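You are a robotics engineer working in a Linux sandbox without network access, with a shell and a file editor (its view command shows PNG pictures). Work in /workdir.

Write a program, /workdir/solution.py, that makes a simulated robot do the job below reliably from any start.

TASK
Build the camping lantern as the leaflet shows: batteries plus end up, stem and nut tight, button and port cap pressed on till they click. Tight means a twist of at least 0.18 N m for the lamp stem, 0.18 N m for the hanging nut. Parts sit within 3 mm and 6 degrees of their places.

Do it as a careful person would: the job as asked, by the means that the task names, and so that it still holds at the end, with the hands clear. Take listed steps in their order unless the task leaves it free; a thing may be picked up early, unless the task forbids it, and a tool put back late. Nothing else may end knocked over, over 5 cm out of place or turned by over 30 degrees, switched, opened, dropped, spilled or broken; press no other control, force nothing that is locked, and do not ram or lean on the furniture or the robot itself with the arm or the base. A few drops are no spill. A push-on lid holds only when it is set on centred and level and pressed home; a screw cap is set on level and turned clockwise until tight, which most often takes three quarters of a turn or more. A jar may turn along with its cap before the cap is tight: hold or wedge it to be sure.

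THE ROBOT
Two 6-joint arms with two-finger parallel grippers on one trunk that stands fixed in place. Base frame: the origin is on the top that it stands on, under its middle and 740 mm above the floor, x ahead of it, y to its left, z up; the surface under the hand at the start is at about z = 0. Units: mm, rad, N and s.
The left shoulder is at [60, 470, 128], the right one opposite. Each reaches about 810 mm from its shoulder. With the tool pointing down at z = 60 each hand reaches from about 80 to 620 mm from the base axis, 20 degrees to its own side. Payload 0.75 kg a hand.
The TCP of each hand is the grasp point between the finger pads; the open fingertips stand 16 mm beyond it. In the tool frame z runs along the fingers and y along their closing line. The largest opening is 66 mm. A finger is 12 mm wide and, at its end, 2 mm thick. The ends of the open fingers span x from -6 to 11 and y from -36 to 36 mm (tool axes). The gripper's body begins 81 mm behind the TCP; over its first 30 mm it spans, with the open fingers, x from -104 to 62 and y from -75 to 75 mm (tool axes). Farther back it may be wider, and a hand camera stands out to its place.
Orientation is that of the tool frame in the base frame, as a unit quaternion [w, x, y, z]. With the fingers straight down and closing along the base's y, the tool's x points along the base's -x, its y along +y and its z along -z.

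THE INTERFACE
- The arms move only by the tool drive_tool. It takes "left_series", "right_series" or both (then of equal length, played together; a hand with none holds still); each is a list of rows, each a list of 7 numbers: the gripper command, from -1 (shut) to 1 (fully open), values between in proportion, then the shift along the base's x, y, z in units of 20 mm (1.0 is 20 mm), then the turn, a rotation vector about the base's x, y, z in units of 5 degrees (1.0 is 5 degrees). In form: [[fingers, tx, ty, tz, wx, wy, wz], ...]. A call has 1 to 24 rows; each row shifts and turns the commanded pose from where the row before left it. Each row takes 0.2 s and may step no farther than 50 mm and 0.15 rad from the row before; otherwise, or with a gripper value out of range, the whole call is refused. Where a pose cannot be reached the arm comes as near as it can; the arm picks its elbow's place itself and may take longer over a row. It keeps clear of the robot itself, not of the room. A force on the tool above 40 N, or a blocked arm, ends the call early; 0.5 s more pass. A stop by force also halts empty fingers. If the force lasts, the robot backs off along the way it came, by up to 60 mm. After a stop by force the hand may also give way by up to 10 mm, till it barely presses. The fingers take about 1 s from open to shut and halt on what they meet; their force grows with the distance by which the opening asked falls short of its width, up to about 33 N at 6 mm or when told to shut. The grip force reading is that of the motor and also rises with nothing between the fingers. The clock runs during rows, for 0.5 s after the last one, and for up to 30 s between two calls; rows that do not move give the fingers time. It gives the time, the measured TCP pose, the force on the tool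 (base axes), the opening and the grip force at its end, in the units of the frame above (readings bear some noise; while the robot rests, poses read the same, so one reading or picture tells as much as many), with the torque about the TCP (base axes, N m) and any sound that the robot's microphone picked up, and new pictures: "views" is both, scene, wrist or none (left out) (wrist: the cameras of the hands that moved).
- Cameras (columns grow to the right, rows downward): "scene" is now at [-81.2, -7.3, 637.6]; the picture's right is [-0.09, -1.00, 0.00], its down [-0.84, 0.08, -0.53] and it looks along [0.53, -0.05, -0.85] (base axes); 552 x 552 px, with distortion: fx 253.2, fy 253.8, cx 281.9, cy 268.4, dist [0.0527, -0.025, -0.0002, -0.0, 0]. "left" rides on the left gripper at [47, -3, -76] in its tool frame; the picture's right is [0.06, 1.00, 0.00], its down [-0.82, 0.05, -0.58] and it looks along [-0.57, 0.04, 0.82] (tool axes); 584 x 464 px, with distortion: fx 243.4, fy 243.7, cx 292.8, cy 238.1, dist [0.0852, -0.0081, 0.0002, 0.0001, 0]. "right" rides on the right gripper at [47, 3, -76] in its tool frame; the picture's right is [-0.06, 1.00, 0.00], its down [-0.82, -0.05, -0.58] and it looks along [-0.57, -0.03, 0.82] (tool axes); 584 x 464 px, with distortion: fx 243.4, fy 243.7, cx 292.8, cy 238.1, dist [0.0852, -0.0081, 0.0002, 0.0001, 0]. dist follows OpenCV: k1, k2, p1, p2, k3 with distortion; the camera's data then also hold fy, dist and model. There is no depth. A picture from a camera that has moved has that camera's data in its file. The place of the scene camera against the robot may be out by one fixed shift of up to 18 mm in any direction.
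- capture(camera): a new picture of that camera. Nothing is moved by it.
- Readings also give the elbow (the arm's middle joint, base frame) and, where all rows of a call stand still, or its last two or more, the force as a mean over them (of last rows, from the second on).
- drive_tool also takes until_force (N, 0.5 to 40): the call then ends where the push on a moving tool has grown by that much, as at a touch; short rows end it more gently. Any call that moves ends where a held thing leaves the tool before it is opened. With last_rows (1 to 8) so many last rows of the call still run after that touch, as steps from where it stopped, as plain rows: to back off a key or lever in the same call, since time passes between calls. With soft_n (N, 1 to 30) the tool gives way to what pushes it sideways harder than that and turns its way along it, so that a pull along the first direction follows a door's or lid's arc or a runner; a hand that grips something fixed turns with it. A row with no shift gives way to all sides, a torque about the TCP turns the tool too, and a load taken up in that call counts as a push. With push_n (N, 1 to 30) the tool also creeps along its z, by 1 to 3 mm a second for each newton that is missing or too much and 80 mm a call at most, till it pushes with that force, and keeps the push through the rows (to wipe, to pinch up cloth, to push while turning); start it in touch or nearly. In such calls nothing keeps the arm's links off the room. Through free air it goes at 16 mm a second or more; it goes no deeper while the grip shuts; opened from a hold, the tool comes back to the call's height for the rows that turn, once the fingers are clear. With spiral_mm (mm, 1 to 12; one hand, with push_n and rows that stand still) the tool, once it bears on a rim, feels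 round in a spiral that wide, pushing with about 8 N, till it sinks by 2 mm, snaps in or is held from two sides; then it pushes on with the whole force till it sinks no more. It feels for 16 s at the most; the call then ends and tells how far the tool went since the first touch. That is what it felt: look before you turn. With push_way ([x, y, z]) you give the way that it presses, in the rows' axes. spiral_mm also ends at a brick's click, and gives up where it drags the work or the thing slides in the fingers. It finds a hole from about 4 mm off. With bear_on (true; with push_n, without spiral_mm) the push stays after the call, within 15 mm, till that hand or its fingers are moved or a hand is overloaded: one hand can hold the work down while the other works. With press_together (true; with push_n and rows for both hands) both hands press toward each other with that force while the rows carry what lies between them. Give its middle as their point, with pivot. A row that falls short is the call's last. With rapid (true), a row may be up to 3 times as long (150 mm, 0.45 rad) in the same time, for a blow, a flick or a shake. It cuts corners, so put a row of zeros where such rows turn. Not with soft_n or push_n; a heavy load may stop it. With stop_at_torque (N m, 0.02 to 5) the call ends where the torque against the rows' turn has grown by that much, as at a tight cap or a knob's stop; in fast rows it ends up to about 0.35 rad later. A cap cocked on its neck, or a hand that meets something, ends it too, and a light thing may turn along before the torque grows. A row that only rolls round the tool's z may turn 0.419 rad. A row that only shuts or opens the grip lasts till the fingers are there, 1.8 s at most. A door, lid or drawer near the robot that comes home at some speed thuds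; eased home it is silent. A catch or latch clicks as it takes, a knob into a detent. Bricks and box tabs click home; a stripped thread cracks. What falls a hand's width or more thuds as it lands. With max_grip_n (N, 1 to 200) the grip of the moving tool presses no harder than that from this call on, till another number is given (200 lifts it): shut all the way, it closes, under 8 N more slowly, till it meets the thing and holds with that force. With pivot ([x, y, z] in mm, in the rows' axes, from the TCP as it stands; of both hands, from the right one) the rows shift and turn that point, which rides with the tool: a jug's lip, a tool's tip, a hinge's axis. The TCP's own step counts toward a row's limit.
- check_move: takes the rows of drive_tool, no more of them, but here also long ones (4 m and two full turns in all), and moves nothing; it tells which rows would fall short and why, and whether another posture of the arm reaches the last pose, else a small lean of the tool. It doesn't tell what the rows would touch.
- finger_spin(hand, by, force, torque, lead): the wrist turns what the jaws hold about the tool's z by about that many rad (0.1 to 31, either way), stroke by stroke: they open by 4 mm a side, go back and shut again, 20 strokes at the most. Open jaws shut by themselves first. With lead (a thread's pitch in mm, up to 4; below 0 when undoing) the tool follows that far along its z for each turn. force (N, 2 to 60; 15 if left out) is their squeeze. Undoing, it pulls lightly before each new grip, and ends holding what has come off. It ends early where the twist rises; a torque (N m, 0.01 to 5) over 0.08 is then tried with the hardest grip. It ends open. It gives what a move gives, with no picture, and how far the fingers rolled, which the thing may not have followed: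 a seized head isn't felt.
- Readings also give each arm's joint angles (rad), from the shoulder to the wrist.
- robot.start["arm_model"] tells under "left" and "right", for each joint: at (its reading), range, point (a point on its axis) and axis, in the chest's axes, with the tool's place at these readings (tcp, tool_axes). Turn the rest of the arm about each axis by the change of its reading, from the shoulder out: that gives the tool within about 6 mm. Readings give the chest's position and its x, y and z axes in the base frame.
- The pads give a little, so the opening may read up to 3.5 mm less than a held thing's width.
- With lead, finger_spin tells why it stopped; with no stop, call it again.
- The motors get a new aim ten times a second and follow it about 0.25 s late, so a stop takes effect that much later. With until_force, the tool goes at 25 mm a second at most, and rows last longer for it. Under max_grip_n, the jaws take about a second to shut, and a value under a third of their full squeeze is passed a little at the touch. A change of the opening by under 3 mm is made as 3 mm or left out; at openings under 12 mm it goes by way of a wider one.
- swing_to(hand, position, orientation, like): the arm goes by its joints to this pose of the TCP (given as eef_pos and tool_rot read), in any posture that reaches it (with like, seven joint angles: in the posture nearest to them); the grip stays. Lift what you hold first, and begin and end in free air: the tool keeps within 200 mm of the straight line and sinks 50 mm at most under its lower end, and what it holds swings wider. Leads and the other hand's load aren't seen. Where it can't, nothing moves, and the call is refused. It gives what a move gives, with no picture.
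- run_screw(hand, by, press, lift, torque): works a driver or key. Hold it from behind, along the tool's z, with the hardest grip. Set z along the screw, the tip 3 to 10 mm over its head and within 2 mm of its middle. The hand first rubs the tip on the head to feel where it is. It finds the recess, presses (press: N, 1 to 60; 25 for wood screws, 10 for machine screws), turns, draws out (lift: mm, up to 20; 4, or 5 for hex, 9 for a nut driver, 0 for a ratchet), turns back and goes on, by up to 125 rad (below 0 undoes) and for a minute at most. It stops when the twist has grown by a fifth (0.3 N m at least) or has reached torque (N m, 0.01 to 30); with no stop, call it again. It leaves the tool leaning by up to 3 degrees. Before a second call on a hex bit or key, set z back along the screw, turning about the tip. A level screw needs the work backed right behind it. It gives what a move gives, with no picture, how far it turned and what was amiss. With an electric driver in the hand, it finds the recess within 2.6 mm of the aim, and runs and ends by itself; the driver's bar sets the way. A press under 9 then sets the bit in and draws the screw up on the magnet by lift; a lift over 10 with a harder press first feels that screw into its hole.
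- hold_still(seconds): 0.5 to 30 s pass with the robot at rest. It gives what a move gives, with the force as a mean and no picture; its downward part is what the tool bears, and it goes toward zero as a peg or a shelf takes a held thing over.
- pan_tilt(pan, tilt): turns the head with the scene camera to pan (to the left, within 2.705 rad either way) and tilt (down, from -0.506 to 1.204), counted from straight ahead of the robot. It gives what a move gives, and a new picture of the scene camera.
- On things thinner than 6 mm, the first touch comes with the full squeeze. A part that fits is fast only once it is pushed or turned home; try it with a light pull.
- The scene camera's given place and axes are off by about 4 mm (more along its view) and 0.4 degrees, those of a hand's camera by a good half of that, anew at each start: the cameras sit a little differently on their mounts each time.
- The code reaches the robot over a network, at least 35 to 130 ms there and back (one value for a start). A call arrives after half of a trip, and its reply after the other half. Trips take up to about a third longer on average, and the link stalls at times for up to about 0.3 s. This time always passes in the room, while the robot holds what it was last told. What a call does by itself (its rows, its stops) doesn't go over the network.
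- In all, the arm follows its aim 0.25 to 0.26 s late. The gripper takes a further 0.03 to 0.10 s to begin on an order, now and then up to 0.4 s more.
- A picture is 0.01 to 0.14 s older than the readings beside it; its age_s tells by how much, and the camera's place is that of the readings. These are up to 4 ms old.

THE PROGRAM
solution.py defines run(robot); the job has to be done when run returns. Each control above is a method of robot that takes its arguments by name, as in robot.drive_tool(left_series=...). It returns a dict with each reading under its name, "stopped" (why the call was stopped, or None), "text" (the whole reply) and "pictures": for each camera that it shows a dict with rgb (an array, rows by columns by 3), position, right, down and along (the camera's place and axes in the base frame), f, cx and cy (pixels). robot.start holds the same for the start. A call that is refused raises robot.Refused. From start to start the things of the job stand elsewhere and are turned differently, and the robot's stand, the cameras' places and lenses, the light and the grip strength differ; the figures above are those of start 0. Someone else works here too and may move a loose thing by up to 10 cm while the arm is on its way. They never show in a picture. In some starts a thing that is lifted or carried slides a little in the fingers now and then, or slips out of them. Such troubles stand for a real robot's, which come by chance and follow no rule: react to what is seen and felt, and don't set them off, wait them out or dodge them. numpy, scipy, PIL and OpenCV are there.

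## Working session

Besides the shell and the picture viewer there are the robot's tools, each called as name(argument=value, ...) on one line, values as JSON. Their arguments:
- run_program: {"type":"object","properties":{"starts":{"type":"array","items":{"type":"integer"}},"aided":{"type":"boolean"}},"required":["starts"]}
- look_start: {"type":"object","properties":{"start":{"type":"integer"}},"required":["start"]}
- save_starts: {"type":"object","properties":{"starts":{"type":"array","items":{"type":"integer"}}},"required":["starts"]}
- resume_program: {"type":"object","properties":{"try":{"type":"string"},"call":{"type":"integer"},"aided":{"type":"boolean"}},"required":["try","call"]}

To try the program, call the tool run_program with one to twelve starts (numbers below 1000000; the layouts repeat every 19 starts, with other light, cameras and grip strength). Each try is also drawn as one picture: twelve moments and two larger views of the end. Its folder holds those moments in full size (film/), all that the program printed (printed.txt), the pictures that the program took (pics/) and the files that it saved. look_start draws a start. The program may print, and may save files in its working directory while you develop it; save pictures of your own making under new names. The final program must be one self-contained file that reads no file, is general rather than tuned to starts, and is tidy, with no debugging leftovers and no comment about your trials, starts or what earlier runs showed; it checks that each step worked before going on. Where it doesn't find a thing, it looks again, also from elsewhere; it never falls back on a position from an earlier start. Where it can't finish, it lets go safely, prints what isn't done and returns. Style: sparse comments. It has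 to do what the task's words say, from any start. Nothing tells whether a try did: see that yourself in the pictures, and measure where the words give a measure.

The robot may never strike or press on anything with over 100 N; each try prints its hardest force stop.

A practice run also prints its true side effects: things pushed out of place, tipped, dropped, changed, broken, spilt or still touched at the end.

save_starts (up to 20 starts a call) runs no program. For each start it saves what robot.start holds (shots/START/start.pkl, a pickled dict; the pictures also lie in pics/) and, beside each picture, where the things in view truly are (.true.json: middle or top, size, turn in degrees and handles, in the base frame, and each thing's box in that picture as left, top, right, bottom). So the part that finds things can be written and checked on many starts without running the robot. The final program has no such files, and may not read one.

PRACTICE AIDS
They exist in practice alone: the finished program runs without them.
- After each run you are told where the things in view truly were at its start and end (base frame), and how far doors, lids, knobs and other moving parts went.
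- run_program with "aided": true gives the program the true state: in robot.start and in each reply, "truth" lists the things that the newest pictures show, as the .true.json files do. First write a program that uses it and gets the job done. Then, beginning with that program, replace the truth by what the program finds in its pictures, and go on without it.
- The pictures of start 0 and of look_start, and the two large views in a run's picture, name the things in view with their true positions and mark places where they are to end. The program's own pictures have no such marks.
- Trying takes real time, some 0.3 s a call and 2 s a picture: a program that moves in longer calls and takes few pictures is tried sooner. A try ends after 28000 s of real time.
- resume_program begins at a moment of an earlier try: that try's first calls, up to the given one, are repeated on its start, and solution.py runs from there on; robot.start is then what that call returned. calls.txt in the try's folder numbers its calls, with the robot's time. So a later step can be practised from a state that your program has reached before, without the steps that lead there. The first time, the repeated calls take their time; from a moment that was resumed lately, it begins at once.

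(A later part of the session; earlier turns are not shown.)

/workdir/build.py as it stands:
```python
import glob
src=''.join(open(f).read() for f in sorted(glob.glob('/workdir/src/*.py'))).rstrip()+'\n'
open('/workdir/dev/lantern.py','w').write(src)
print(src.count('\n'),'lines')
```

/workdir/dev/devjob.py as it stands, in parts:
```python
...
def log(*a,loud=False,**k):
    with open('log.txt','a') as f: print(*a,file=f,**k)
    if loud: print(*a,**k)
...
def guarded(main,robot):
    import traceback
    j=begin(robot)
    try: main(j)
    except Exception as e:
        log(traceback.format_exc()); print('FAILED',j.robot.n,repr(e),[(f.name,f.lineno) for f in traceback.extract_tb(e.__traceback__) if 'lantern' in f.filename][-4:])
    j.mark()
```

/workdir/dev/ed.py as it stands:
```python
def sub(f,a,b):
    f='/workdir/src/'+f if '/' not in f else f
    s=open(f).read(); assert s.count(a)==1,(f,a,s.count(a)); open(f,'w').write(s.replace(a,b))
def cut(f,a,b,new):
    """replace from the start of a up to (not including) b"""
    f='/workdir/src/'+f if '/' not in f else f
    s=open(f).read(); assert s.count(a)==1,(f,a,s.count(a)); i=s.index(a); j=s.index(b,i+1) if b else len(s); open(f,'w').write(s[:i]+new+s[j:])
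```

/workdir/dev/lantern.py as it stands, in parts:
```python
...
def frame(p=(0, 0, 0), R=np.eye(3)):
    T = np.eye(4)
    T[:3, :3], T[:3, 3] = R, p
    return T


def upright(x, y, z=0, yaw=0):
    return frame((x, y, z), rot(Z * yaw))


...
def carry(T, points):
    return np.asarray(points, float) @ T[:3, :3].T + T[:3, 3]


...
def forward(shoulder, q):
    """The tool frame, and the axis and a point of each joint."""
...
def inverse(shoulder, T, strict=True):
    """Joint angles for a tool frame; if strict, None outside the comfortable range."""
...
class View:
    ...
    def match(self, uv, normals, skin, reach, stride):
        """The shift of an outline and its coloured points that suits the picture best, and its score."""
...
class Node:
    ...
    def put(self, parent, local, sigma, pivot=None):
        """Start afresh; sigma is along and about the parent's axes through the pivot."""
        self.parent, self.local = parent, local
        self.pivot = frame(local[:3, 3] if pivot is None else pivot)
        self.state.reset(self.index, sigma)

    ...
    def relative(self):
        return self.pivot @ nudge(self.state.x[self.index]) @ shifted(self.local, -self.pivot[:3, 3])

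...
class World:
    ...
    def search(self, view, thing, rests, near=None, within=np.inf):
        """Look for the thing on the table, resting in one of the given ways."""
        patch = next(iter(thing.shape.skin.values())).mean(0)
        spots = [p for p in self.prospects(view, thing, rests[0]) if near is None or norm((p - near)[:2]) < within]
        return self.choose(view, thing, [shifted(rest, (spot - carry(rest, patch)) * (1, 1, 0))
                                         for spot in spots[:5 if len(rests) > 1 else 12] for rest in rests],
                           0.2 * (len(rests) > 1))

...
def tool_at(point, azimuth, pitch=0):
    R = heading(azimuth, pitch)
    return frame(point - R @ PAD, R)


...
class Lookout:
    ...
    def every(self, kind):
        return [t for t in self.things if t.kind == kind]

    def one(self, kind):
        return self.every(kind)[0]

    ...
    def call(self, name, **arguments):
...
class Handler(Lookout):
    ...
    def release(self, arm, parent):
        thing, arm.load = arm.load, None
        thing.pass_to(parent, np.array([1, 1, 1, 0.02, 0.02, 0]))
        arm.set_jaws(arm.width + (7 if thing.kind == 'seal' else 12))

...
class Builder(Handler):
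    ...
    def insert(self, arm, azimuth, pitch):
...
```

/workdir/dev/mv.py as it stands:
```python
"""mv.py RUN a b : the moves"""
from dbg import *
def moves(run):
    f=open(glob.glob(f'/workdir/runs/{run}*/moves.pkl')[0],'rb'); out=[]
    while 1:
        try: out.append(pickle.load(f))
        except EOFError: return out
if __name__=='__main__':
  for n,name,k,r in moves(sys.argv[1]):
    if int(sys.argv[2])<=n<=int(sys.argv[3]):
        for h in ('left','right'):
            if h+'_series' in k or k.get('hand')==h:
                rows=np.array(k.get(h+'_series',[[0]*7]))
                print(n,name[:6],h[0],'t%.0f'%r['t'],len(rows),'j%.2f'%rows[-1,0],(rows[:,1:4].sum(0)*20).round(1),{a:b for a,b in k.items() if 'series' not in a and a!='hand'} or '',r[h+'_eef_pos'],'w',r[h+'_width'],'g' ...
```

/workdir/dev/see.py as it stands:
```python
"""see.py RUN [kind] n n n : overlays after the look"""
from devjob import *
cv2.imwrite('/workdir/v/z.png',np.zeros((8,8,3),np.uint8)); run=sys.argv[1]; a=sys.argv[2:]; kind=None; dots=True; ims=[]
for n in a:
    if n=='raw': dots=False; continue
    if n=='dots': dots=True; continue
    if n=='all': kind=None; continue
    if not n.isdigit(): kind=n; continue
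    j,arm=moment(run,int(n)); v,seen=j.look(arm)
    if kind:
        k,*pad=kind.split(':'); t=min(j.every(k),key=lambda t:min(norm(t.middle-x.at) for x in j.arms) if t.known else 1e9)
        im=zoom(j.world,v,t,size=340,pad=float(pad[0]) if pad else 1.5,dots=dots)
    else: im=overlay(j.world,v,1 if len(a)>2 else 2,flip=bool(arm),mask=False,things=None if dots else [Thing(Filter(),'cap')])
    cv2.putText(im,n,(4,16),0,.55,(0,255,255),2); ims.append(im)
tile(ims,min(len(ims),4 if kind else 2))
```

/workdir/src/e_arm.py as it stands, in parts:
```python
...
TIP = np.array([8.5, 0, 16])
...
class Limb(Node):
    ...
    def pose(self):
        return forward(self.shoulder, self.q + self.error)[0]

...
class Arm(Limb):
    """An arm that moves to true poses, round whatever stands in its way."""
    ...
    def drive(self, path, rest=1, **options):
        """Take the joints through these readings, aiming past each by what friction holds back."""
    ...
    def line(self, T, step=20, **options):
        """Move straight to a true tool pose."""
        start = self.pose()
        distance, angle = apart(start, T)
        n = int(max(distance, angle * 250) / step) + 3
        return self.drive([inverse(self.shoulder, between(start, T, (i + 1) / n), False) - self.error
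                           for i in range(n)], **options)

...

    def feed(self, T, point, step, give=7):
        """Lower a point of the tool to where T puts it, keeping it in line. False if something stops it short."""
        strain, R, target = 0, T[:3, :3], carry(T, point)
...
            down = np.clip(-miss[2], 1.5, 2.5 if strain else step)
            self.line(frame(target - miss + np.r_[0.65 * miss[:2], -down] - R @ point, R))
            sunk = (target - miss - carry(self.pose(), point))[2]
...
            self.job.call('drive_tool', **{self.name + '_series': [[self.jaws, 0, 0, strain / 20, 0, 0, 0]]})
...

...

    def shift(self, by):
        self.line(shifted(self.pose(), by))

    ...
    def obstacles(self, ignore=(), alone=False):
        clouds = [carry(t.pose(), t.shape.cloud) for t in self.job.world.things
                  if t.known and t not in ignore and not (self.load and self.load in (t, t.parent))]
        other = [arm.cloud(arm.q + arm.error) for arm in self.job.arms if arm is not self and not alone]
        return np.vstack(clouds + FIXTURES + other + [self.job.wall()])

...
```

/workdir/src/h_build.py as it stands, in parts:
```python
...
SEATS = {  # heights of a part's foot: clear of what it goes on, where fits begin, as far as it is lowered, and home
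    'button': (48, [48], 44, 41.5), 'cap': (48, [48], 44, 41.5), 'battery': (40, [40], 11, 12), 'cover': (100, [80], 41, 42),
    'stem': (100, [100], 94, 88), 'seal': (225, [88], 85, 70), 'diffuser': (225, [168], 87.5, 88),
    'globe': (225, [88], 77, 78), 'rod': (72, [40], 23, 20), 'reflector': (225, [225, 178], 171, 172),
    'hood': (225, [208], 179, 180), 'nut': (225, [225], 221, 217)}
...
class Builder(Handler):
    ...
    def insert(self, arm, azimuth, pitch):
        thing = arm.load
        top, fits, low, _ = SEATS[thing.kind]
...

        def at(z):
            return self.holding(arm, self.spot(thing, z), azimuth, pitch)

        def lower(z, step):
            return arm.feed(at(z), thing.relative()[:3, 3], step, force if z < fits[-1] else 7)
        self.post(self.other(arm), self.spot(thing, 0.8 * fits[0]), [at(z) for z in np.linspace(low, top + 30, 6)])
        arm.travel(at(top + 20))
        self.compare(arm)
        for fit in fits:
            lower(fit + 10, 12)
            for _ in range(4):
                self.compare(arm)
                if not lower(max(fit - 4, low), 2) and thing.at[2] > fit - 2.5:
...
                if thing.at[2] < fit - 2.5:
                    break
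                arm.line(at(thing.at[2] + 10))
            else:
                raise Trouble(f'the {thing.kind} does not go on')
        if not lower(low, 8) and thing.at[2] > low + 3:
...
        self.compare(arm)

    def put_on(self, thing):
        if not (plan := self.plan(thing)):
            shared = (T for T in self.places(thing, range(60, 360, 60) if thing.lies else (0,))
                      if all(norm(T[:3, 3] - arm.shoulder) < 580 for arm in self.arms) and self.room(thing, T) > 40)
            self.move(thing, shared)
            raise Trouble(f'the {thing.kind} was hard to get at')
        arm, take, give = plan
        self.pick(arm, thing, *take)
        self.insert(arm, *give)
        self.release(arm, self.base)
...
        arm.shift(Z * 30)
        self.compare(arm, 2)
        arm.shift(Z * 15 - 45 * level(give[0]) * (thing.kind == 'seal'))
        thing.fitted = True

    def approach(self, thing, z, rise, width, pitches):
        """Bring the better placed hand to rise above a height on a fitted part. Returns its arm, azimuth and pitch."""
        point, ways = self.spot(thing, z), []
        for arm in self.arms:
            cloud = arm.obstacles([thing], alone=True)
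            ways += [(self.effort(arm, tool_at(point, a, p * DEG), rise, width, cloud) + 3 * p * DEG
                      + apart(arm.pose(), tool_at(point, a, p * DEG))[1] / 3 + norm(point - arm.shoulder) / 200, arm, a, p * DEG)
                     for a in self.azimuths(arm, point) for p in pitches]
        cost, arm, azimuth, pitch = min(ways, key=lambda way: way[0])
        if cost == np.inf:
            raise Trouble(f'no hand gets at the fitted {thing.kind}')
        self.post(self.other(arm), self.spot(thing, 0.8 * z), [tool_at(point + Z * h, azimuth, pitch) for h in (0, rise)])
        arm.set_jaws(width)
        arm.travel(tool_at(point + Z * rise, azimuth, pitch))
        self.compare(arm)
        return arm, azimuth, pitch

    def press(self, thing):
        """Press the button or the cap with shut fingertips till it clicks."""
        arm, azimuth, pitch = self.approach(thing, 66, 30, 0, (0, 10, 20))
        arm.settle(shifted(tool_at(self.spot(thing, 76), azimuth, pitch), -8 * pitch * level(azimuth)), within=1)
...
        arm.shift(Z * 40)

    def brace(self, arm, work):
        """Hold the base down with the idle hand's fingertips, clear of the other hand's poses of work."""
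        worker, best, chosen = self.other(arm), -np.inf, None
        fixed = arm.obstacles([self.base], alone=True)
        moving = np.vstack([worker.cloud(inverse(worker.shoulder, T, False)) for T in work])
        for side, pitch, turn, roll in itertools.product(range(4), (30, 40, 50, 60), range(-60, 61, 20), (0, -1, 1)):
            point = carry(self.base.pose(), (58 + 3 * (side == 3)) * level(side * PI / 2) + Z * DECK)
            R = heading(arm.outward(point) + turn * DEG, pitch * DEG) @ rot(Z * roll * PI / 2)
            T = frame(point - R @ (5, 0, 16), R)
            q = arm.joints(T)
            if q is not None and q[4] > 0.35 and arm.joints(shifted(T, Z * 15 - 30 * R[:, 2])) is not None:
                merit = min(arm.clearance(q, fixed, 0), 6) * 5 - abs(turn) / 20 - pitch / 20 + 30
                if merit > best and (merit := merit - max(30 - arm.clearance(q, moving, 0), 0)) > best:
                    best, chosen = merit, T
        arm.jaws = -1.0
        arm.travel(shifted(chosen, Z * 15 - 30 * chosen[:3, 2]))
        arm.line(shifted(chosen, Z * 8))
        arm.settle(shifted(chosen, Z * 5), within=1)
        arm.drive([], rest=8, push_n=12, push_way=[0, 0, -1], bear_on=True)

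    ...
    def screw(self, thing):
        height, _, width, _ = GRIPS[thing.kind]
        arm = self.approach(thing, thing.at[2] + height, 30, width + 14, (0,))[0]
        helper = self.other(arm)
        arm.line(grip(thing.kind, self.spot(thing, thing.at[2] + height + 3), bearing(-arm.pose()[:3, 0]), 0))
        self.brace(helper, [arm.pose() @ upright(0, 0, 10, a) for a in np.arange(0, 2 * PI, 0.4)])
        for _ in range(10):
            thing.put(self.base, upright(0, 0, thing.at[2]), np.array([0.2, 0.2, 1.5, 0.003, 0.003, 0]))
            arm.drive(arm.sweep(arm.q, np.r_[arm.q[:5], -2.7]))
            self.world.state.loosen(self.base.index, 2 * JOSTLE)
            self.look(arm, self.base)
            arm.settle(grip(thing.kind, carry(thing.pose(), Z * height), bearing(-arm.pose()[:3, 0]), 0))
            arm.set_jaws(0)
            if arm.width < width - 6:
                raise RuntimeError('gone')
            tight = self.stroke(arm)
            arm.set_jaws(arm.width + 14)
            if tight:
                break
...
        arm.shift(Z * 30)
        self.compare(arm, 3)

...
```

View /workdir/v/z.png

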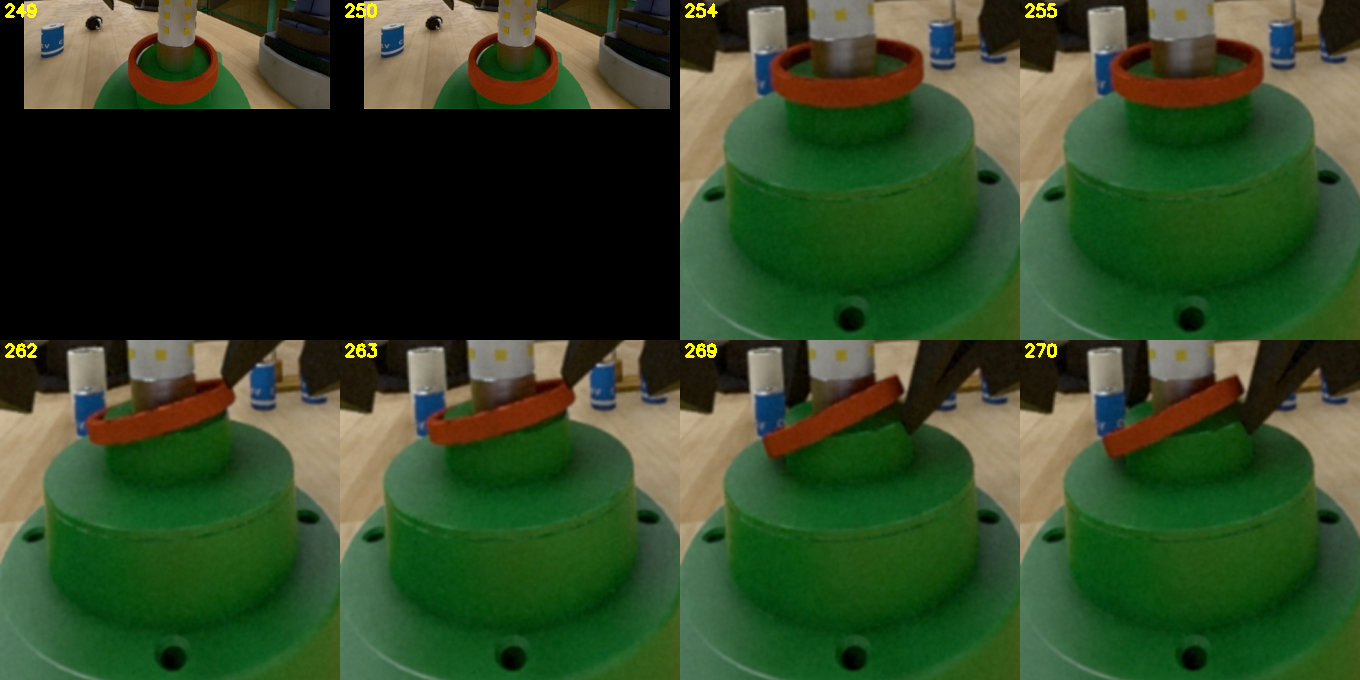

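```bash
cd /workdir/dev && python - <<'EOF'
from ed import *
cut('e_arm.py',"    def feed(self","    def shift(self",'''    def feed(self, T, point, step, give=7):
        """Lower a point of the tool to where T puts it, keeping it in line. False if something stops it short."""
        strain, R, target = 0, T[:3, :3], carry(T, point)
        while (miss := target - carry(self.pose(), point))[2] < -0.5 and strain <= give:
            down = np.clip(-miss[2], 1.5, 2.5 if strain else step)
            self.line(frame(target - miss + np.r_[0.65 * miss[:2], -down] - R @ point, R))
            sunk = (target - miss - carry(self.pose(), point))[2]
            strain = 0 if sunk > 0.4 * down and strain < 5 else strain + down - sunk
        if strain > 3:
            self.job.call('drive_tool', **{self.name + '_series': [[self.jaws, 0, 0, strain / 20, 0, 0, 0]]})
        return strain <= give

    def push(self, force, **options):
        """Press down with a force, then ease off. Returns what was heard."""
        reply = self.drive([], rest=4 if options else 10, push_n=force, push_way=[0, 0, -1], **options)
        self.drive([], rest=8, push_n=1, push_way=[0, 0, -1])
        return str(reply.get('heard'))

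''')
cut('h_build.py',"    def slide_seal","    def brace","")
sub('h_build.py',"'seal': self.slide_seal, ","")
sub('h_build.py',"arm.obstacles([thing] + self.every('cover'), alone=True)","arm.obstacles([thing], alone=True)")
sub('h_build.py',"""        reply = arm.drive([], rest=10, push_n=28, push_way=[0, 0, -1])
        print('pressed', carry(arm.pose(), TIP)[2])
""","""        heard = arm.push(28)
        print('pressed', heard, carry(arm.pose(), TIP)[2])
""")
sub('h_build.py',"""        top, fits, low, _ = SEATS[thing.kind]

        def at(z)""","""        top, fits, low, _ = SEATS[thing.kind]
        force = 27 if thing.kind == 'globe' else 7  # the globe drives the seal home

        def at(z)""")
sub('h_build.py',"thing.relative()[:3, 3], step)","thing.relative()[:3, 3], step, force if z < fits[-1] else 7)")
sub('h_build.py',"arm.drive([], rest=4, push_n=8, spiral_mm=3, push_way=[0, 0, -1])","arm.push(force + 1, spiral_mm=3)")
sub('h_build.py',"arm.drive([], rest=4, push_n=10, spiral_mm=3, push_way=[0, 0, -1])","arm.push(force + 3, spiral_mm=3)")
sub('h_build.py',"""        helper.shift(Z * 20 - 30 * helper.pose()[:3, 2])
""","""        helper.shift(Z * 30 - 30 * helper.pose()[:3, 2])
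        thing.put(self.base, upright(0, 0, SEATS[thing.kind][3] + 1), np.array([0.2, 0.2, 3, 0.003, 0.003, 0]))
""")
sub('h_build.py',"""        self.release(arm, self.base)
""","""        self.release(arm, self.base)
        if thing.kind == 'globe':
            self.one('seal').put(self.base, upright(0, 0, thing.at[2] - 8), np.array([0.3, 0.3, 2, 0.01, 0.01, 0]))
""")
EOF
cd .. && python build.py
```

```text
1527 lines
```

run_program(starts=[20])

```text
start 20: the program ran to its end; ended at 844 s after 471 calls; force stops 0; side effects: none; picture: runs/029_start20/film.png
truly, at the start (base frame, mm): lantern base middle [188.0, -11.0, 50.0], turned -43.0 degrees; large battery middle [328.0, -215.0, 25.0], turned -156.0 degrees; guard rod middle [320.0, 348.0, 88.0], turned -80.0 degrees; large battery middle [122.0, 197.0, 25.0], turned 13.0 degrees; guard rod middle [362.0, 356.0, 88.0], turned -80.0 degrees; large battery middle [290.0, 272.0, 25.0], turned -177.0 degrees; guard rod middle [405.0, 364.0, 88.0], turned -80.0 degrees; large battery middle [348.0, 287.0, 25.0], turned -30.0 degrees; guard rod middle [447.0, 372.0, 88.0], turned -80.0 degrees; battery cover middle [393.0, 185.0, 23.0], turned -19.0 degrees; diffuser tube middle [106.0, 257.0, 37.0], turned 58.0 degrees; globe seal middle [443.0, -160.0, 4.0], turned 2.0 degrees; lantern globe middle [572.0, -185.0, 50.0], turned -9.0 degrees; reflector disc middle [372.0, -8.0, 12.0], turned -151.0 degrees; lantern hood middle [597.0, -352.0, 20.0], turned 158.0 degrees; lamp stem middle [502.0, 382.0, 76.0], turned -80.0 degrees
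truly, at the end (base frame, mm): lantern base middle [191.0, -12.0, 50.0], turned -45.0 degrees; large battery middle [328.0, -215.0, 25.0], turned -156.0 degrees; guard rod middle [320.0, 348.0, 88.0], turned -79.0 degrees; large battery middle [122.0, 197.0, 25.0], turned 13.0 degrees; guard rod middle [362.0, 356.0, 88.0], turned -79.0 degrees; large battery middle [290.0, 272.0, 25.0], turned -177.0 degrees; guard rod middle [404.0, 364.0, 88.0], turned -79.0 degrees; large battery middle [348.0, 287.0, 25.0], turned -30.0 degrees; guard rod middle [447.0, 372.0, 88.0], turned -79.0 degrees; battery cover middle [206.0, 1.0, 65.0], turned -54.0 degrees; diffuser tube middle [205.0, 2.0, 125.0], turned 63.0 degrees; globe seal middle [206.0, 1.0, 74.0], turned -56.0 degrees; lantern globe middle [205.0, 1.0, 128.0], turned 39.0 degrees; reflector disc middle [372.0, -8.0, 12.0], turned -151.0 degrees; lantern hood middle [597.0, -352.0, 20.0], turned 158.0 degrees; lamp stem middle [205.0, 2.0, 156.0], turned 150.0 degrees
71 install cover [-0.2  0.7 41.8] tilt 0.3
74 pick l stem 50 0 TROUBLE the stem is not where it was
82 pick l stem 50 0 TROUBLE the stem is not where it was
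  116 drive_tool the left tool went since the first touch: [0.1, 0.0, -0.3]
  217 drive_tool stopped: stopped in row 10 (left hand): the torque grew by the amount asked; th
228 install stem [-0.2 -0.1 89.2] tilt 0.2
247 pick l seal -74 50 TROUBLE the seal is not in the grip
265 pick l seal -74 50 TROUBLE the seal is not in the grip
283 pick l seal -74 50 TROUBLE the seal is not in the grip
337 install seal [ 0.8  0.1 85.6] tilt 1.4
388 install diffuser [-1.4  0.4 88.1] tilt 1.3
  444 drive_tool stopped: stopped in row 4 (right hand): it sank and bears again, or is held fro the right tool went since the first touch: [-0.5, 3.4, -7.1]
  458 drive_tool the right tool went since the first touch: [-1.3, -1.9, -0.7]
466 install globe [ 1.1 -2.9 80.7] tilt 0.5
467 pick l rod -14 0 TROUBLE no free way for the left arm
468 pick l rod -14 0 TROUBLE no free way for the left arm
469 pick l rod -14 0 TROUBLE no free way for the left arm
470 pick l rod -14 0 TROUBLE no free way for the left arm
471 pick l rod -14 0 TROUBLE no free way for the left arm
FAILED 471 Trouble('no free way for the left arm') [('install', 1497), ('put_on', 1396), ('pick', 1186), ('travel', 993)]
MARK 471
```

```bash
cd /workdir; cat > dev/lg.py <<'EOF'
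"""lg.py RUN a b [width]: log lines between call numbers"""
import sys,glob,re
f=glob.glob(f'/workdir/runs/{sys.argv[1]}*/log.txt')[0]; a,b=int(sys.argv[2]),int(sys.argv[3]); w=int(sys.argv[4]) if len(sys.argv)>4 else 400; n=0
for l in open(f):
    m=re.search(r'(?:^|\s)(\d+) [a-z]',l)
    if m: n=int(m[1])
    l=re.sub(r'\s+',' ',l.replace('(array(','').replace(' ,',',')).strip()
    if a<=n<=b and l and not re.match(r'\d+ (post|park|release|approach|brace)[ a-z]*$',l): print(l if len(l)<w else l[:w//3]+' ... '+l[-2*w//3:])
EOF
python dev/lg.py 029 71 92; python dev/lg.py 029 228 266; python dev/lg.py 029 420 468; cd dev; python mv.py 029 236 247 | cut -c1-170; python see.py 029 stem:2.5 74 82 seal:1.5 234 238 globe:1.2 459 460 464 465
```

```text
71 install cover [-0.2 0.7 41.8] tilt 0.3
71 install stem
72 look s base:0.75,0 hood:0.72,0 !cove !rod
72 pick l stem 50 0
74 look l !stem:0.18,14 !leaf:0.24,1 !rack:0.25,4 !rod
74 pick l stem 50 0 TROUBLE the stem is not where it was
74 install stem TROUBLE the stem is not where it was
74 survey
79 look s leaf:0.88,1 base:0.78,1 hood:0.72,1
79 survey
79 install stem
80 look s leaf:0.75,0 base:0.79,0 hood:0.70,0 !rack !rod !rod
80 pick l stem 50 0
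82 look l !stem:0.21,21 !leaf:0.20,0 !rack:0.25,8 !rod
82 pick l stem 50 0 TROUBLE the stem is not where it was
82 install stem TROUBLE the stem is not where it was
82 survey
86 look s leaf:0.90,1 base:0.77,1 hood:0.72,1
86 survey
86 install stem
87 look s leaf:0.79,0 base:0.78,0 hood:0.71,0
87 pick l stem 48 0
89 look l stem:0.86,3 leaf:0.76,11 rack:0.52,6
91 look l stem:0.79,0 leaf:0.53,2 rack:0.55,2
228 look r !base:0.41,9 cove:0.79,3 stem:0.89,2
228 install stem [-0.2 -0.1 89.2] tilt 0.2
228 install seal
229 look s base:0.75,0 hood:0.72,0 !cove
229 pick l seal -74 50
232 look l seal:0.46,3 !glob
234 look l seal:0.65,2 !hood !glob
239 look l seal:0.60,0 !hood
247 pick l seal -74 50 TROUBLE the seal is not in the grip
247 install seal TROUBLE the seal is not in the grip
247 install seal
248 look s base:0.76,0 hood:0.71,0 !cove
248 pick l seal -74 50
250 look l seal:0.67,1 !hood !glob
252 look l seal:0.58,1 !hood !glob
257 look l seal:0.64,1 !hood
265 pick l seal -74 50 TROUBLE the seal is not in the grip
265 install seal TROUBLE the seal is not in the grip
265 install seal
266 look s base:0.74,0 hood:0.72,0 !cove
266 pick l seal -74 50
(0.3 -0.4 237.5 F12)(1.1 -1.1 226.4 F11)(0.3 -1.3 214.7 F10)(-0.1 -0.3 201.6 F8)(-0.6 -0.6 190.2 F8)(-0.9 1.3 178.7 F7)(-1.4 -0.7 167.0 F6)(-1.0 -1.5 154.0 F5)(0.9 -0.5 142.8 F3)(0.6 -0.4 129.9 F4)(0.9 0.7 121.3 F4)(0.7 -0.5 110.7 F4)(1.0 -2.5 96.7 F-3) 425 look r base:0.83,1 !cove:0.41,0 stem:0.59,1 !seal [ 0.8, -3.5, 98.2]), 0.6, True, 56.8)
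426 look l base:0.74,1 cove:0.66,4 stem:0.71,0 !glob [ 0.8, -3.6, 98.2]), 0.6, False, 56.8)
(-0.1 -0.7 97.4 F4)(-0.2 1.1 96.9 F7)(-1.3 2.2 96.6 F2)(-0.9 1.5 96.5 F2)(-0.7 0.6 95.8 F12)(-0.5 0.5 95.7 F11)(-0.8 0.6 92.5 F5)(-1. ... .3 1.4 90.7 F12)(-1.3 2.2 90.5 F16)(-1.0 1.8 90.5 F19)(1.0 -0.6 89.8 F14)(-0.0 0.9 89.5 F24)(-0.4 1.2 89.4 F24) 444 drive_tool stopped: stopped in row 4 (right hand): it sank and bears again, or is held fro the right tool went since the first touch: [-0.5, 3.4, -7.1]
(2.0 -2.8 80.0 F4)(1.4 -0.9 79.9 F1)(0.8 0.1 80.6 F3)(-0.1 1.7 80.8 F12)(-0.0 1.9 81.0 F8)(-0.4 2.5 81.1 F10)(-0.2 2.7 81.2 F17)(-0.2 2.5 81.1 F18)(0.1 2.1 81.0 F17)(0.2 2.0 80.9 F19)(0.2 2.0 80.9 F27) 458 drive_tool the right tool went since the first touch: [-1.3, -1.9, -0.7]
460 look r base:0.86,0 cove:0.53,2 stem:0.67,2 !batt !seal [ 2.2, -6.6, 81.1]), 1.7, True, 56.6)
461 look l base:0.72,4 cove:0.62,4 !seal !glob [ 2.2, -6.7, 81.1]), 1.7, False, 56.6)
464 look r base:0.82,0 cove:0.48,2 stem:0.73,4 !seal
465 look l base:0.73,4 cove:0.62,3 stem:0.83,0 !glob
466 install globe [ 1.1 -2.9 80.7] tilt 0.5
466 install rod
467 look s leaf:0.65,0 base:0.67,0 !cove !seal
467 pick l rod -14 0
467 pick l rod -14 0 TROUBLE no free way for the left arm
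467 install rod TROUBLE no free way for the left arm
467 install rod
468 look s leaf:0.64,0 base:0.70,0 !cove !seal
468 pick l rod -14 0
468 pick l rod -14 0 TROUBLE no free way for the left arm
468 install rod TROUBLE no free way for the left arm
468 install rod
236 drive_ l t505 4 j-0.38 [-0.4  1.2 -4.5]  [462.3, -149.2, 31.2] w 20.2 g 0.0 F [-0.1, 1.2, 3.2]  
237 drive_ l t506 4 j-0.38 [ 2.1  2.7 -6.2]  [463.0, -147.8, 26.3] w 20.2 g 0.1 F [5.7, -8.1, 1.8]  
238 drive_ l t508 6 j-0.38 [ 1.3 -2.   1.9]  [465.2, -148.6, 28.6] w 20.2 g 0.1 F [-0.8, 1.4, 3.8]  
240 drive_ l t510 4 j-0.38 [ -4.1   0.5 -10.7]  [464.5, -148.0, 20.1] w 20.2 g 0.0 F [-0.3, 0.5, 4.6]  
241 drive_ l t511 4 j-0.38 [ 0.5 -2.2 17.2]  [463.1, -148.0, 18.1] w 20.2 g 0.0 F [20.0, -25.0, -4.4]  
242 drive_ l t513 4 j-0.38 [ 1.  -1.6  5.8]  [462.6, -147.9, 18.4] w 20.2 g 0.1 F [3.4, -3.3, -4.6]  
243 drive_ l t514 4 j-0.38 [ 0.4 -0.3  1. ]  [463.5, -148.8, 21.7] w 20.2 g 0.0 F [-2.1, 3.0, -3.8]  
244 drive_ l t516 4 j-0.38 [-1.3  1.6 -5.9]  [463.4, -148.0, 18.2] w 20.2 g 0.5 F [14.2, -17.0, -2.3]  
245 drive_ l t517 4 j-0.38 [ 0.  -1.3  5. ]  [463.2, -149.2, 25.3] w 20.2 g 0.0 F [16.3, -18.8, -3.0]  
246 drive_ l t518 4 j-1.00 [0. 0. 0.] {'max_grip_n': 200} [463.6, -149.6, 26.5] w 0.0 g 25.5 F [16.4, -18.5, -3.2]  
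247 drive_ l t520 4 j-0.38 [0. 0. 0.] {'max_grip_n': 200} [461.8, -150.1, 26.5] w 21.0 g 0.0 F [-2.0, 1.6, -2.6]  
```

View /workdir/v/z.png

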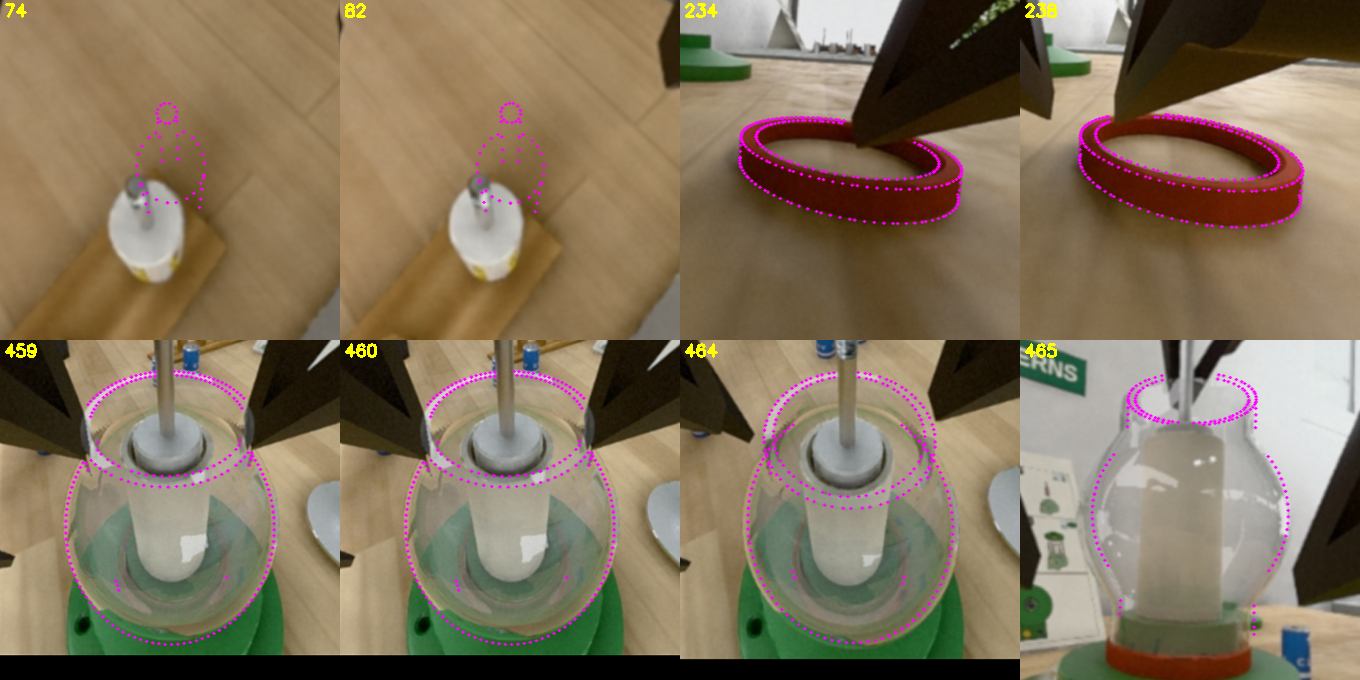

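```bash
cd /workdir/dev && cat > jd.py <<'EOF'
"""joint-space data of a run"""
from mv import *
def pose(r,h):
    w,x,y,z=r[h+'_tool_rot']; return frame(r[h+'_eef_pos'],Rotation.from_quat([x,y,z,w]).as_matrix())
def data(run,h):
    sh=np.array([60,470 if h=='left' else -470,128.]); out=[]; C=None; seg=0
    for n,name,k,r in moves(run):
        if h+'_eef_pos' not in r: continue
        T=pose(r,h); q=inverse(sh,T,False); _,ax,pt=forward(sh,q)
        F=np.array(r[h+'_ft_force']); M=np.array(r[h+'_torque'])
        tau=-(ax*(np.cross((T[:3,3]-pt)/1000,F)+M)).sum(1)
        mine=h+'_series' in k
        if C is None: C=T.copy()
        elif mine:
            for row in k[h+'_series']:
                C=frame(C[:3,3]+20*np.array(row[1:4]),rot(np.array(row[4:])*5*DEG)@C[:3,:3])
            if r['stopped'] or 'push_n' in k: seg+=1; C=T.copy()
        out.append(dict(n=n,mine=mine,seg=seg,q=q,c=inverse(sh,C,False),tau=tau,F=F,T=T,t=r['t'],rows=len(k.get(h+'_series',[])),qr=np.delete(r[h+'_joint angles'],2)))
    return out
if __name__=='__main__':
    import matplotlib; matplotlib.use('Agg'); import matplotlib.pyplot as plt
EOF
python -c "import matplotlib" ; python - <<'EOF'
from jd import *
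np.set_printoptions(precision=2,suppress=True,linewidth=200)
D=data('029','left'); p=None
for d in D:
    if d['mine'] and (28<=d['n']<=62 or 233<=d['n']<=247) and p is not None:
        print(d['n'],'dq',(d['q']-p['q'])/DEG,'lag',(d['c']-d['q'])/DEG,'tau',d['tau'])
    p=d
print([ (d['q']/DEG) for d in D if d['n']==240])
EOF
```

```text
29 dq [-48.25  37.46  -7.84   0.86 -29.37  -0.28] lag [-0.34  0.24 -0.11  0.65  0.21 -0.37] tau [0.23 2.17 1.95 0.08 0.21 0.03]
31 dq [ 0.2   2.11  3.05  0.26 -5.44  0.32] lag [-0.23  0.35  0.1   0.64 -0.32 -0.15] tau [-0.01  2.1   2.27  0.06  0.43  0.04]
33 dq [-0.01  0.5   1.02  0.02 -1.89  0.22] lag [-0.58  0.48 -0.09  0.64 -0.11 -0.27] tau [-0.28  2.04  1.68 -0.13  0.05 -0.  ]
34 dq [-0.13  0.45 -0.09 -0.08 -0.14  0.16] lag [-0.58  0.33  0.1   0.72 -0.32 -0.46] tau [-0.02  1.39  1.13 -0.02 -0.02 -0.  ]
35 dq [-0.07  1.3   1.56  0.06 -2.96 -0.13] lag [-0.56  0.27  0.08  0.75 -0.29 -0.58] tau [-0.05  2.14  1.91 -0.1   0.21 -0.03]
37 dq [-0.02  0.05  0.33  0.05 -0.48 -0.04] lag [-0.53  0.45 -0.03  0.71 -0.27 -0.66] tau [-0.07  1.73  1.54 -0.05  0.14 -0.02]
38 dq [ 0.02  0.24 -0.1  -0.04 -0.04  0.04] lag [-0.53  0.41  0.05  0.72 -0.35 -0.79] tau [-0.1   2.42  2.01 -0.07  0.14 -0.01]
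39 dq [-0.   -0.03  0.24  0.   -0.21 -0.41] lag [-0.52  0.44 -0.19  0.72 -0.14 -0.38] tau [-0.23  0.53 -1.44 -0.03 -1.01  0.02]
40 dq [ 0.04 -3.97 -4.97 -0.03  9.56  0.31] lag [-0.57 -0.86 -1.44  0.72  0.49 -0.57] tau [-0.39 -3.35 -1.87 -0.26  0.43 -0.02]
44 dq [-32.71   9.15 -28.48   0.14  17.84   0.11] lag [-0.16 -0.8   0.23  0.54 -0.15 -0.11] tau [-0.33  0.76  3.05 -0.24  2.2   0.01]
47 dq [ 0.41  0.12  1.78 -0.24 -0.8  -0.34] lag [-0.25 -0.81  0.57  0.69 -0.25 -0.4 ] tau [ 0.48  0.17  1.5   0.16  1.4  -0.01]
48 dq [-0.06 -0.11  2.53  0.21 -2.12 -0.25] lag [-0.62 -0.96  0.77  0.84 -0.36 -0.36] tau [-0.06  0.89  2.74  0.05  1.72 -0.01]
49 dq [-0.03 -0.03  3.02 -0.02 -2.58 -0.07] lag [-0.73 -1.05  0.2   0.8  -0.19 -0.25] tau [-0.17  0.98  4.13  0.04  2.83  0.02]
52 dq [-0.26  0.09  0.54  0.16 -0.66  0.03] lag [-0.57 -1.35  0.38  0.62 -0.56 -0.24] tau [-0.19  0.49  4.57 -0.01  3.41  0.  ]
53 dq [-0.   -0.03  0.52 -0.07 -0.98 -0.01] lag [-0.24 -1.53  0.57  0.35 -0.58 -0.29] tau [ 0.2   0.19  4.51 -0.04  3.53  0.03]
54 dq [ 0.15 -0.18  1.12 -0.02 -1.1  -0.03] lag [-0.3  -1.33 -0.2   0.25  0.15 -0.32] tau [ 0.4   0.33  4.71  0.02  3.6  -0.06]
55 dq [ 0.06 -0.01  1.04 -0.35 -1.14  0.26] lag [-0.36  0.27 -0.41  0.5   0.19 -0.56] tau [ 0.13  1.65  2.1  -0.03  0.71 -0.  ]
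56 dq [-0.1   0.52  0.14  0.26 -0.62 -0.31] lag [-0.51  0.39 -0.08  0.69 -0.04 -0.52] tau [ 0.16  2.18  1.81  0.11  0.24 -0.  ]
57 dq [-0.02  0.72  0.54  0.03 -0.53 -0.04] lag [-0.49  0.11  0.2   0.66 -0.55 -0.45] tau [ 0.3   2.11  1.43  0.13 -0.08 -0.01]
58 dq [-0.06 -0.06  1.69  0.17 -2.22 -0.28] lag [-0.4   0.17  0.06  0.47 -0.4  -0.12] tau [0.04 2.   1.94 0.14 0.43 0.06]
59 dq [ 0.07  0.26  0.83 -0.28 -1.3   0.44] lag [-0.27  0.37 -0.12  0.38 -0.14 -0.21] tau [ 0.46  1.76  0.81  0.05 -0.35 -0.03]
60 dq [ 0.02  0.17 -0.26 -0.05  0.35 -0.13] lag [-0.3   0.49 -0.63  0.5   0.05 -0.17] tau [ 0.09  0.84 -2.67 -0.04 -2.54  0.02]
61 dq [-0.01  0.04 -0.05 -0.    0.01 -0.01] lag [-0.31  0.55  0.13  0.63 -0.5  -0.14] tau [ 0.11  4.87  3.22 -0.08  0.02  0.02]
62 dq [ 0.01  0.03 -0.04 -0.    0.02  0.01] lag [-0.34  0.6   0.34  0.76 -0.72 -0.11] tau [ 0.09  4.32  1.09 -0.07 -1.43  0.04]
233 dq [-0.07 -0.05  8.89 -3.56 -8.54  5.08] lag [-0.59 -2.2   3.19 -0.37 -4.19  1.79] tau [-1.8   0.51  2.56 -0.15  2.48 -0.07]
235 dq [-0.35 -0.16 -0.29 -0.81 -1.3   0.94] lag [-0.45 -1.38  2.45 -0.05 -3.62  1.4 ] tau [-0.44  0.7   0.48  0.11  0.11  0.09]
236 dq [-0.03  0.32 -0.52  0.3   0.57 -0.2 ] lag [-0.38 -1.37  2.8  -0.   -3.67  1.44] tau [-0.31  2.01  0.99  0.21  0.02  0.09]
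237 dq [ 0.1   0.09  0.68 -0.31 -0.57  0.39] lag [-0.27 -1.26  2.73  0.27 -3.59  0.96] tau [-0.12  2.06  2.26  0.12  1.27 -0.08]
238 dq [ 0.07  0.22 -0.63  0.06 -0.16 -0.29] lag [-0.36 -1.05  2.46  0.12 -3.58  1.21] tau [ 0.04  2.37  1.12  0.07 -0.03 -0.05]
240 dq [-0.02  0.78 -0.22  0.1   0.05 -0.23] lag [-0.53 -1.42  3.48 -0.4  -3.83  1.85] tau [ 0.17  3.06  1.65  0.11  0.17 -0.12]
241 dq [-0.03 -0.18  0.79 -0.74 -0.48  1.  ] lag [-0.54 -2.7   3.01 -0.08 -3.56  1.42] tau [-2.11  0.    3.54 -0.08  3.68 -0.07]
242 dq [-0.02  0.01 -0.19  0.23  0.36 -0.37] lag [-0.54 -2.77  2.52 -0.19 -3.87  1.65] tau [-0.63 -3.04 -1.34 -0.4  -0.05 -0.11]
243 dq [ 0.01 -0.02 -0.39  0.01  0.   -0.09] lag [-0.56 -2.78  2.9  -0.25 -4.05  1.86] tau [-0.   -3.02 -2.15 -0.25 -0.77  0.01]
244 dq [-0.04 -0.16  0.98 -0.16 -0.85  0.44] lag [-0.54 -2.62  2.72 -0.14 -3.36  1.58] tau [-1.8   0.5   2.75 -0.07  2.62 -0.04]
245 dq [ 0.01 -0.05 -1.23  0.35  1.24 -0.24] lag [-0.53 -2.53  3.05 -0.45 -3.88  1.73] tau [-2.35  0.08  2.73 -0.21  2.92 -0.08]
246 dq [-0.03 -0.08  0.03  0.07 -0.22 -0.11] lag [-0.51 -2.46  3.02 -0.52 -3.66  1.84] tau [-2.64 -0.01  2.7  -0.1   3.01  0.05]
247 dq [-0.02 -0.03  0.06 -0.63  0.26  0.56] lag [-0.49 -2.42  2.96  0.11 -3.92  1.29] tau [ 0.48 -1.91 -1.32 -0.26 -0.41 -0.12]
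[array([-52.44,  65.72,  33.4 , -28.13,  36.49,  38.7 ])]Traceback (most recent call last):
  File "<string>", line 1, in <module>
    import matplotlib
ModuleNotFoundError: No module named 'matplotlib'
```

```bash
cd /workdir/dev && sed -i 's|np.cross((T\[:3,3\]-pt)/1000,F)|np.cross((pt[3]-pt)/1000,F)|' jd.py && sed -i '/matplotlib/d;/^if __name__/d' jd.py && python - <<'EOF'
from jd import *
np.set_printoptions(precision=2,suppress=True,linewidth=200)
D=data('029','left'); p=None
for d in D:
    if d['mine'] and (35<=d['n']<=62 or 237<=d['n']<=247) and p is not None:
        print(d['n'],'dq',((d['q']-p['q'])/DEG)[:3],'lag',((d['c']-d['q'])/DEG)[:3],'tau',d['tau'])
    p=d
EOF
```

```text
35 dq [-0.07  1.3   1.56] lag [-0.56  0.27  0.08] tau [-0.05  1.64  1.4  -0.05 -0.3  -0.03]
37 dq [-0.02  0.05  0.33] lag [-0.53  0.45 -0.03] tau [-0.07  1.31  1.12 -0.   -0.28 -0.02]
38 dq [ 0.02  0.24 -0.1 ] lag [-0.53  0.41  0.05] tau [-0.11  1.95  1.54 -0.01 -0.33 -0.01]
39 dq [-0.   -0.03  0.24] lag [-0.52  0.44 -0.19] tau [-0.22  1.85 -0.12  0.05  0.32  0.02]
40 dq [ 0.04 -3.97 -4.97] lag [-0.57 -0.86 -1.44] tau [-0.39 -3.5  -2.03 -0.1   0.28 -0.02]
44 dq [-32.71   9.15 -28.48] lag [-0.16 -0.8   0.23] tau [-0.37 -1.71  0.58 -0.09 -0.28  0.01]
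47 dq [0.41 0.12 1.78] lag [-0.25 -0.81  0.57] tau [ 0.46 -1.01  0.33 -0.03  0.23 -0.01]
48 dq [-0.06 -0.11  2.53] lag [-0.62 -0.96  0.77] tau [-0.09 -1.15  0.7   0.1  -0.31 -0.01]
49 dq [-0.03 -0.03  3.02] lag [-0.73 -1.05  0.2 ] tau [-0.21 -2.12  1.02  0.13 -0.28  0.02]
52 dq [-0.26  0.09  0.54] lag [-0.57 -1.35  0.38] tau [-0.25 -3.24  0.83  0.1  -0.32  0.  ]
53 dq [-0.   -0.03  0.52] lag [-0.24 -1.53  0.57] tau [ 0.14 -3.62  0.69 -0.1  -0.28  0.03]
54 dq [ 0.15 -0.18  1.12] lag [-0.3  -1.33 -0.2 ] tau [ 0.34 -3.53  0.84 -0.09 -0.27 -0.06]
55 dq [ 0.06 -0.01  1.04] lag [-0.36  0.27 -0.41] tau [ 0.12  0.64  1.08 -0.07 -0.3  -0.  ]
56 dq [-0.1   0.52  0.14] lag [-0.51  0.39 -0.08] tau [ 0.16  1.67  1.31  0.06 -0.27 -0.  ]
57 dq [-0.02  0.72  0.54] lag [-0.49  0.11  0.2 ] tau [ 0.3   1.86  1.18  0.03 -0.33 -0.01]
58 dq [-0.06 -0.06  1.69] lag [-0.4   0.17  0.06] tau [ 0.03  1.3   1.24  0.12 -0.27  0.06]
59 dq [0.07 0.26 0.83] lag [-0.27  0.37 -0.12] tau [ 0.46  1.86  0.92 -0.11 -0.24 -0.03]
60 dq [ 0.02  0.17 -0.26] lag [-0.3   0.49 -0.63] tau [ 0.12  3.42 -0.09 -0.1   0.04  0.02]
61 dq [-0.01  0.04 -0.05] lag [-0.31  0.55  0.13] tau [ 0.1   4.49  2.83 -0.1  -0.37  0.02]
62 dq [ 0.01  0.03 -0.04] lag [-0.34  0.6   0.34] tau [ 0.1   5.4   2.17 -0.11 -0.35  0.04]
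237 dq [0.1  0.09 0.68] lag [-0.27 -1.26  2.73] tau [ 0.38  0.53  0.73 -0.11 -0.3  -0.08]
238 dq [ 0.07  0.22 -0.63] lag [-0.36 -1.05  2.46] tau [-0.02  2.03  0.78 -0.1  -0.29 -0.05]
240 dq [-0.02  0.78 -0.22] lag [-0.53 -1.42  3.48] tau [ 0.15  2.48  1.07 -0.13 -0.31 -0.12]
241 dq [-0.03 -0.18  0.79] lag [-0.54 -2.7   3.01] tau [-0.21 -3.5   0.04 -0.08 -0.32 -0.07]
242 dq [-0.02  0.01 -0.19] lag [-0.54 -2.77  2.52] tau [-0.27 -2.99 -1.3  -0.11 -0.21 -0.11]
243 dq [ 0.01 -0.02 -0.39] lag [-0.56 -2.78  2.9 ] tau [-0.19 -2.01 -1.14  0.01  0.19  0.01]
244 dq [-0.04 -0.16  0.98] lag [-0.54 -2.62  2.72] tau [-0.43 -2.01  0.23 -0.06 -0.26 -0.04]
245 dq [ 0.01 -0.05 -1.23] lag [-0.53 -2.53  3.05] tau [-0.72 -2.68 -0.03 -0.1  -0.3  -0.08]
246 dq [-0.03 -0.08  0.03] lag [-0.51 -2.46  3.02] tau [-1.   -2.7   0.01  0.05 -0.16  0.05]
247 dq [-0.02 -0.03  0.06] lag [-0.49 -2.42  2.96] tau [ 0.25 -1.22 -0.63 -0.15  0.29 -0.12]
```

```bash
cd /workdir/dev && sed -i 's|,F)+M)).sum(1)|,F)+M*np.array([0,0,0,1,1,1])[:,None])).sum(1)|' jd.py && python - <<'EOF'
from jd import *
np.set_printoptions(precision=2,suppress=True,linewidth=200)
idle=[];still=[];mv=[]
for run in ('025','026','027','028','029'):
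  for h in ('left','right'):
    D=data(run,h)
    for p,d in zip(D,D[1:]):
        if d['seg']!=p['seg']: continue
        row=np.r_[(d['q']-p['q'])/DEG,(d['c']-p['c'])/DEG,d['tau']-p['tau'],d['seg'],d['q']/DEG]
        if not d['mine']: idle.append(row)
        elif abs(row[6:12]).max()<1e-6: still.append(row)
        elif abs(row[6:12]).max()<4: mv.append(row)
idle,still,mv=map(np.array,(idle,still,mv))
rs=lambda x:1.48*np.median(abs(x),0)
print('idle',len(idle),rs(idle[:,:6]),rs(idle[:,12:18]))
print('still',len(still),rs(still[:,:6]),rs(still[:,12:18]))
m=mv[mv[:,18]==0]
for i in range(6):
    x=m[:,6+i]-m[:,i]; y=m[:,12+i]; k=(x@y)/(x@x); print(i,len(x),'sd dlag %.2f dtau %.2f k %.2f res %.2f corr %.2f'%(x.std(),y.std(),k,(y-k*x).std(),np.corrcoef(x,y)[0,1]))
X=m[:,6:12]-m[:,:6]
print(np.corrcoef(X.T))
for i in range(6):
    A=np.c_[X,m[:,:6]]; b=np.linalg.lstsq(A,m[:,12+i],rcond=None)[0]; print(i,b,(m[:,12+i]-A@b).std().round(2))
EOF
```

```text
idle 1745 [0. 0. 0. 0. 0. 0.] [0.22 0.25 0.22 0.03 0.03 0.03]
still 134 [0.04 0.06 0.11 0.13 0.17 0.1 ] [0.36 1.11 1.44 0.14 0.25 0.05]
0 330 sd dlag 0.14 dtau 0.35 k 0.65 res 0.34 corr 0.25
1 330 sd dlag 0.42 dtau 1.51 k 2.80 res 0.95 corr 0.78
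2 330 sd dlag 0.40 dtau 1.38 k 1.87 res 1.16 corr 0.54
3 330 sd dlag 0.21 dtau 0.12 k 0.09 res 0.12 corr 0.16
4 330 sd dlag 0.32 dtau 0.24 k 0.20 res 0.23 corr 0.26
5 330 sd dlag 0.23 dtau 0.05 k 0.04 res 0.05 corr 0.18
[[ 1.    0.17 -0.06 -0.45  0.09  0.3 ]
 [ 0.17  1.   -0.33 -0.01  0.29  0.  ]
 [-0.06 -0.33  1.   -0.13 -0.73  0.1 ]
 [-0.45 -0.01 -0.13  1.    0.09 -0.57]
 [ 0.09  0.29 -0.73  0.09  1.   -0.09]
 [ 0.3   0.    0.1  -0.57 -0.09  1.  ]]
0 [ 0.78  0.13  0.2   0.13  0.07 -0.08  0.37 -0.02 -0.02  0.11 -0.01  0.04] 0.33
1 [ 0.07  3.35  0.7   0.13 -1.38  0.1   0.58 -0.   -0.55  0.11 -0.47  0.12] 0.61
2 [ 0.22  0.54  3.22  0.2   1.72 -0.8   0.92 -0.38 -0.   -0.13 -0.3  -0.14] 0.97
3 [-0.21  0.06  0.08  0.21  0.08  0.16 -0.    0.07  0.05  0.15  0.06  0.04] 0.1
4 [ 0.14 -0.01 -0.17  0.06  0.06  0.07 -0.07  0.07  0.07  0.02  0.1   0.01] 0.22
5 [-0.02  0.01  0.01  0.03  0.    0.07  0.02 -0.    0.    0.04  0.01  0.02] 0.05
```

```bash
cd /workdir && cp solution.py dev/sol_full.py && cat > solution.py <<'EOF'
import sys; sys.path.insert(0,'/workdir/dev')
from devjob import *
def main(j):
    a=j.arms[0]
    def go(rows): j.call('drive_tool',left_series=[[1,*r] for r in rows])
    z=[0]*6
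    a.line(tool_at(np.array([300,150,200.]),-0.9)); print('A',j.robot.n)
    for i in range(10): go([z])
    for i in range(6): go([z]*6)
    for i in range(3): j.call('hold_still',seconds=2)
    print('B',j.robot.n)
    for i in range(20): go([[0,0,-.3/20,0,0,0],z])
    print('C',j.robot.n)
    for i in range(30): go([[.3/20,0,0,0,0,0],z])
    print('D',j.robot.n)
def run(robot): guarded(main,robot)
EOF
```

```text
(no output)
```

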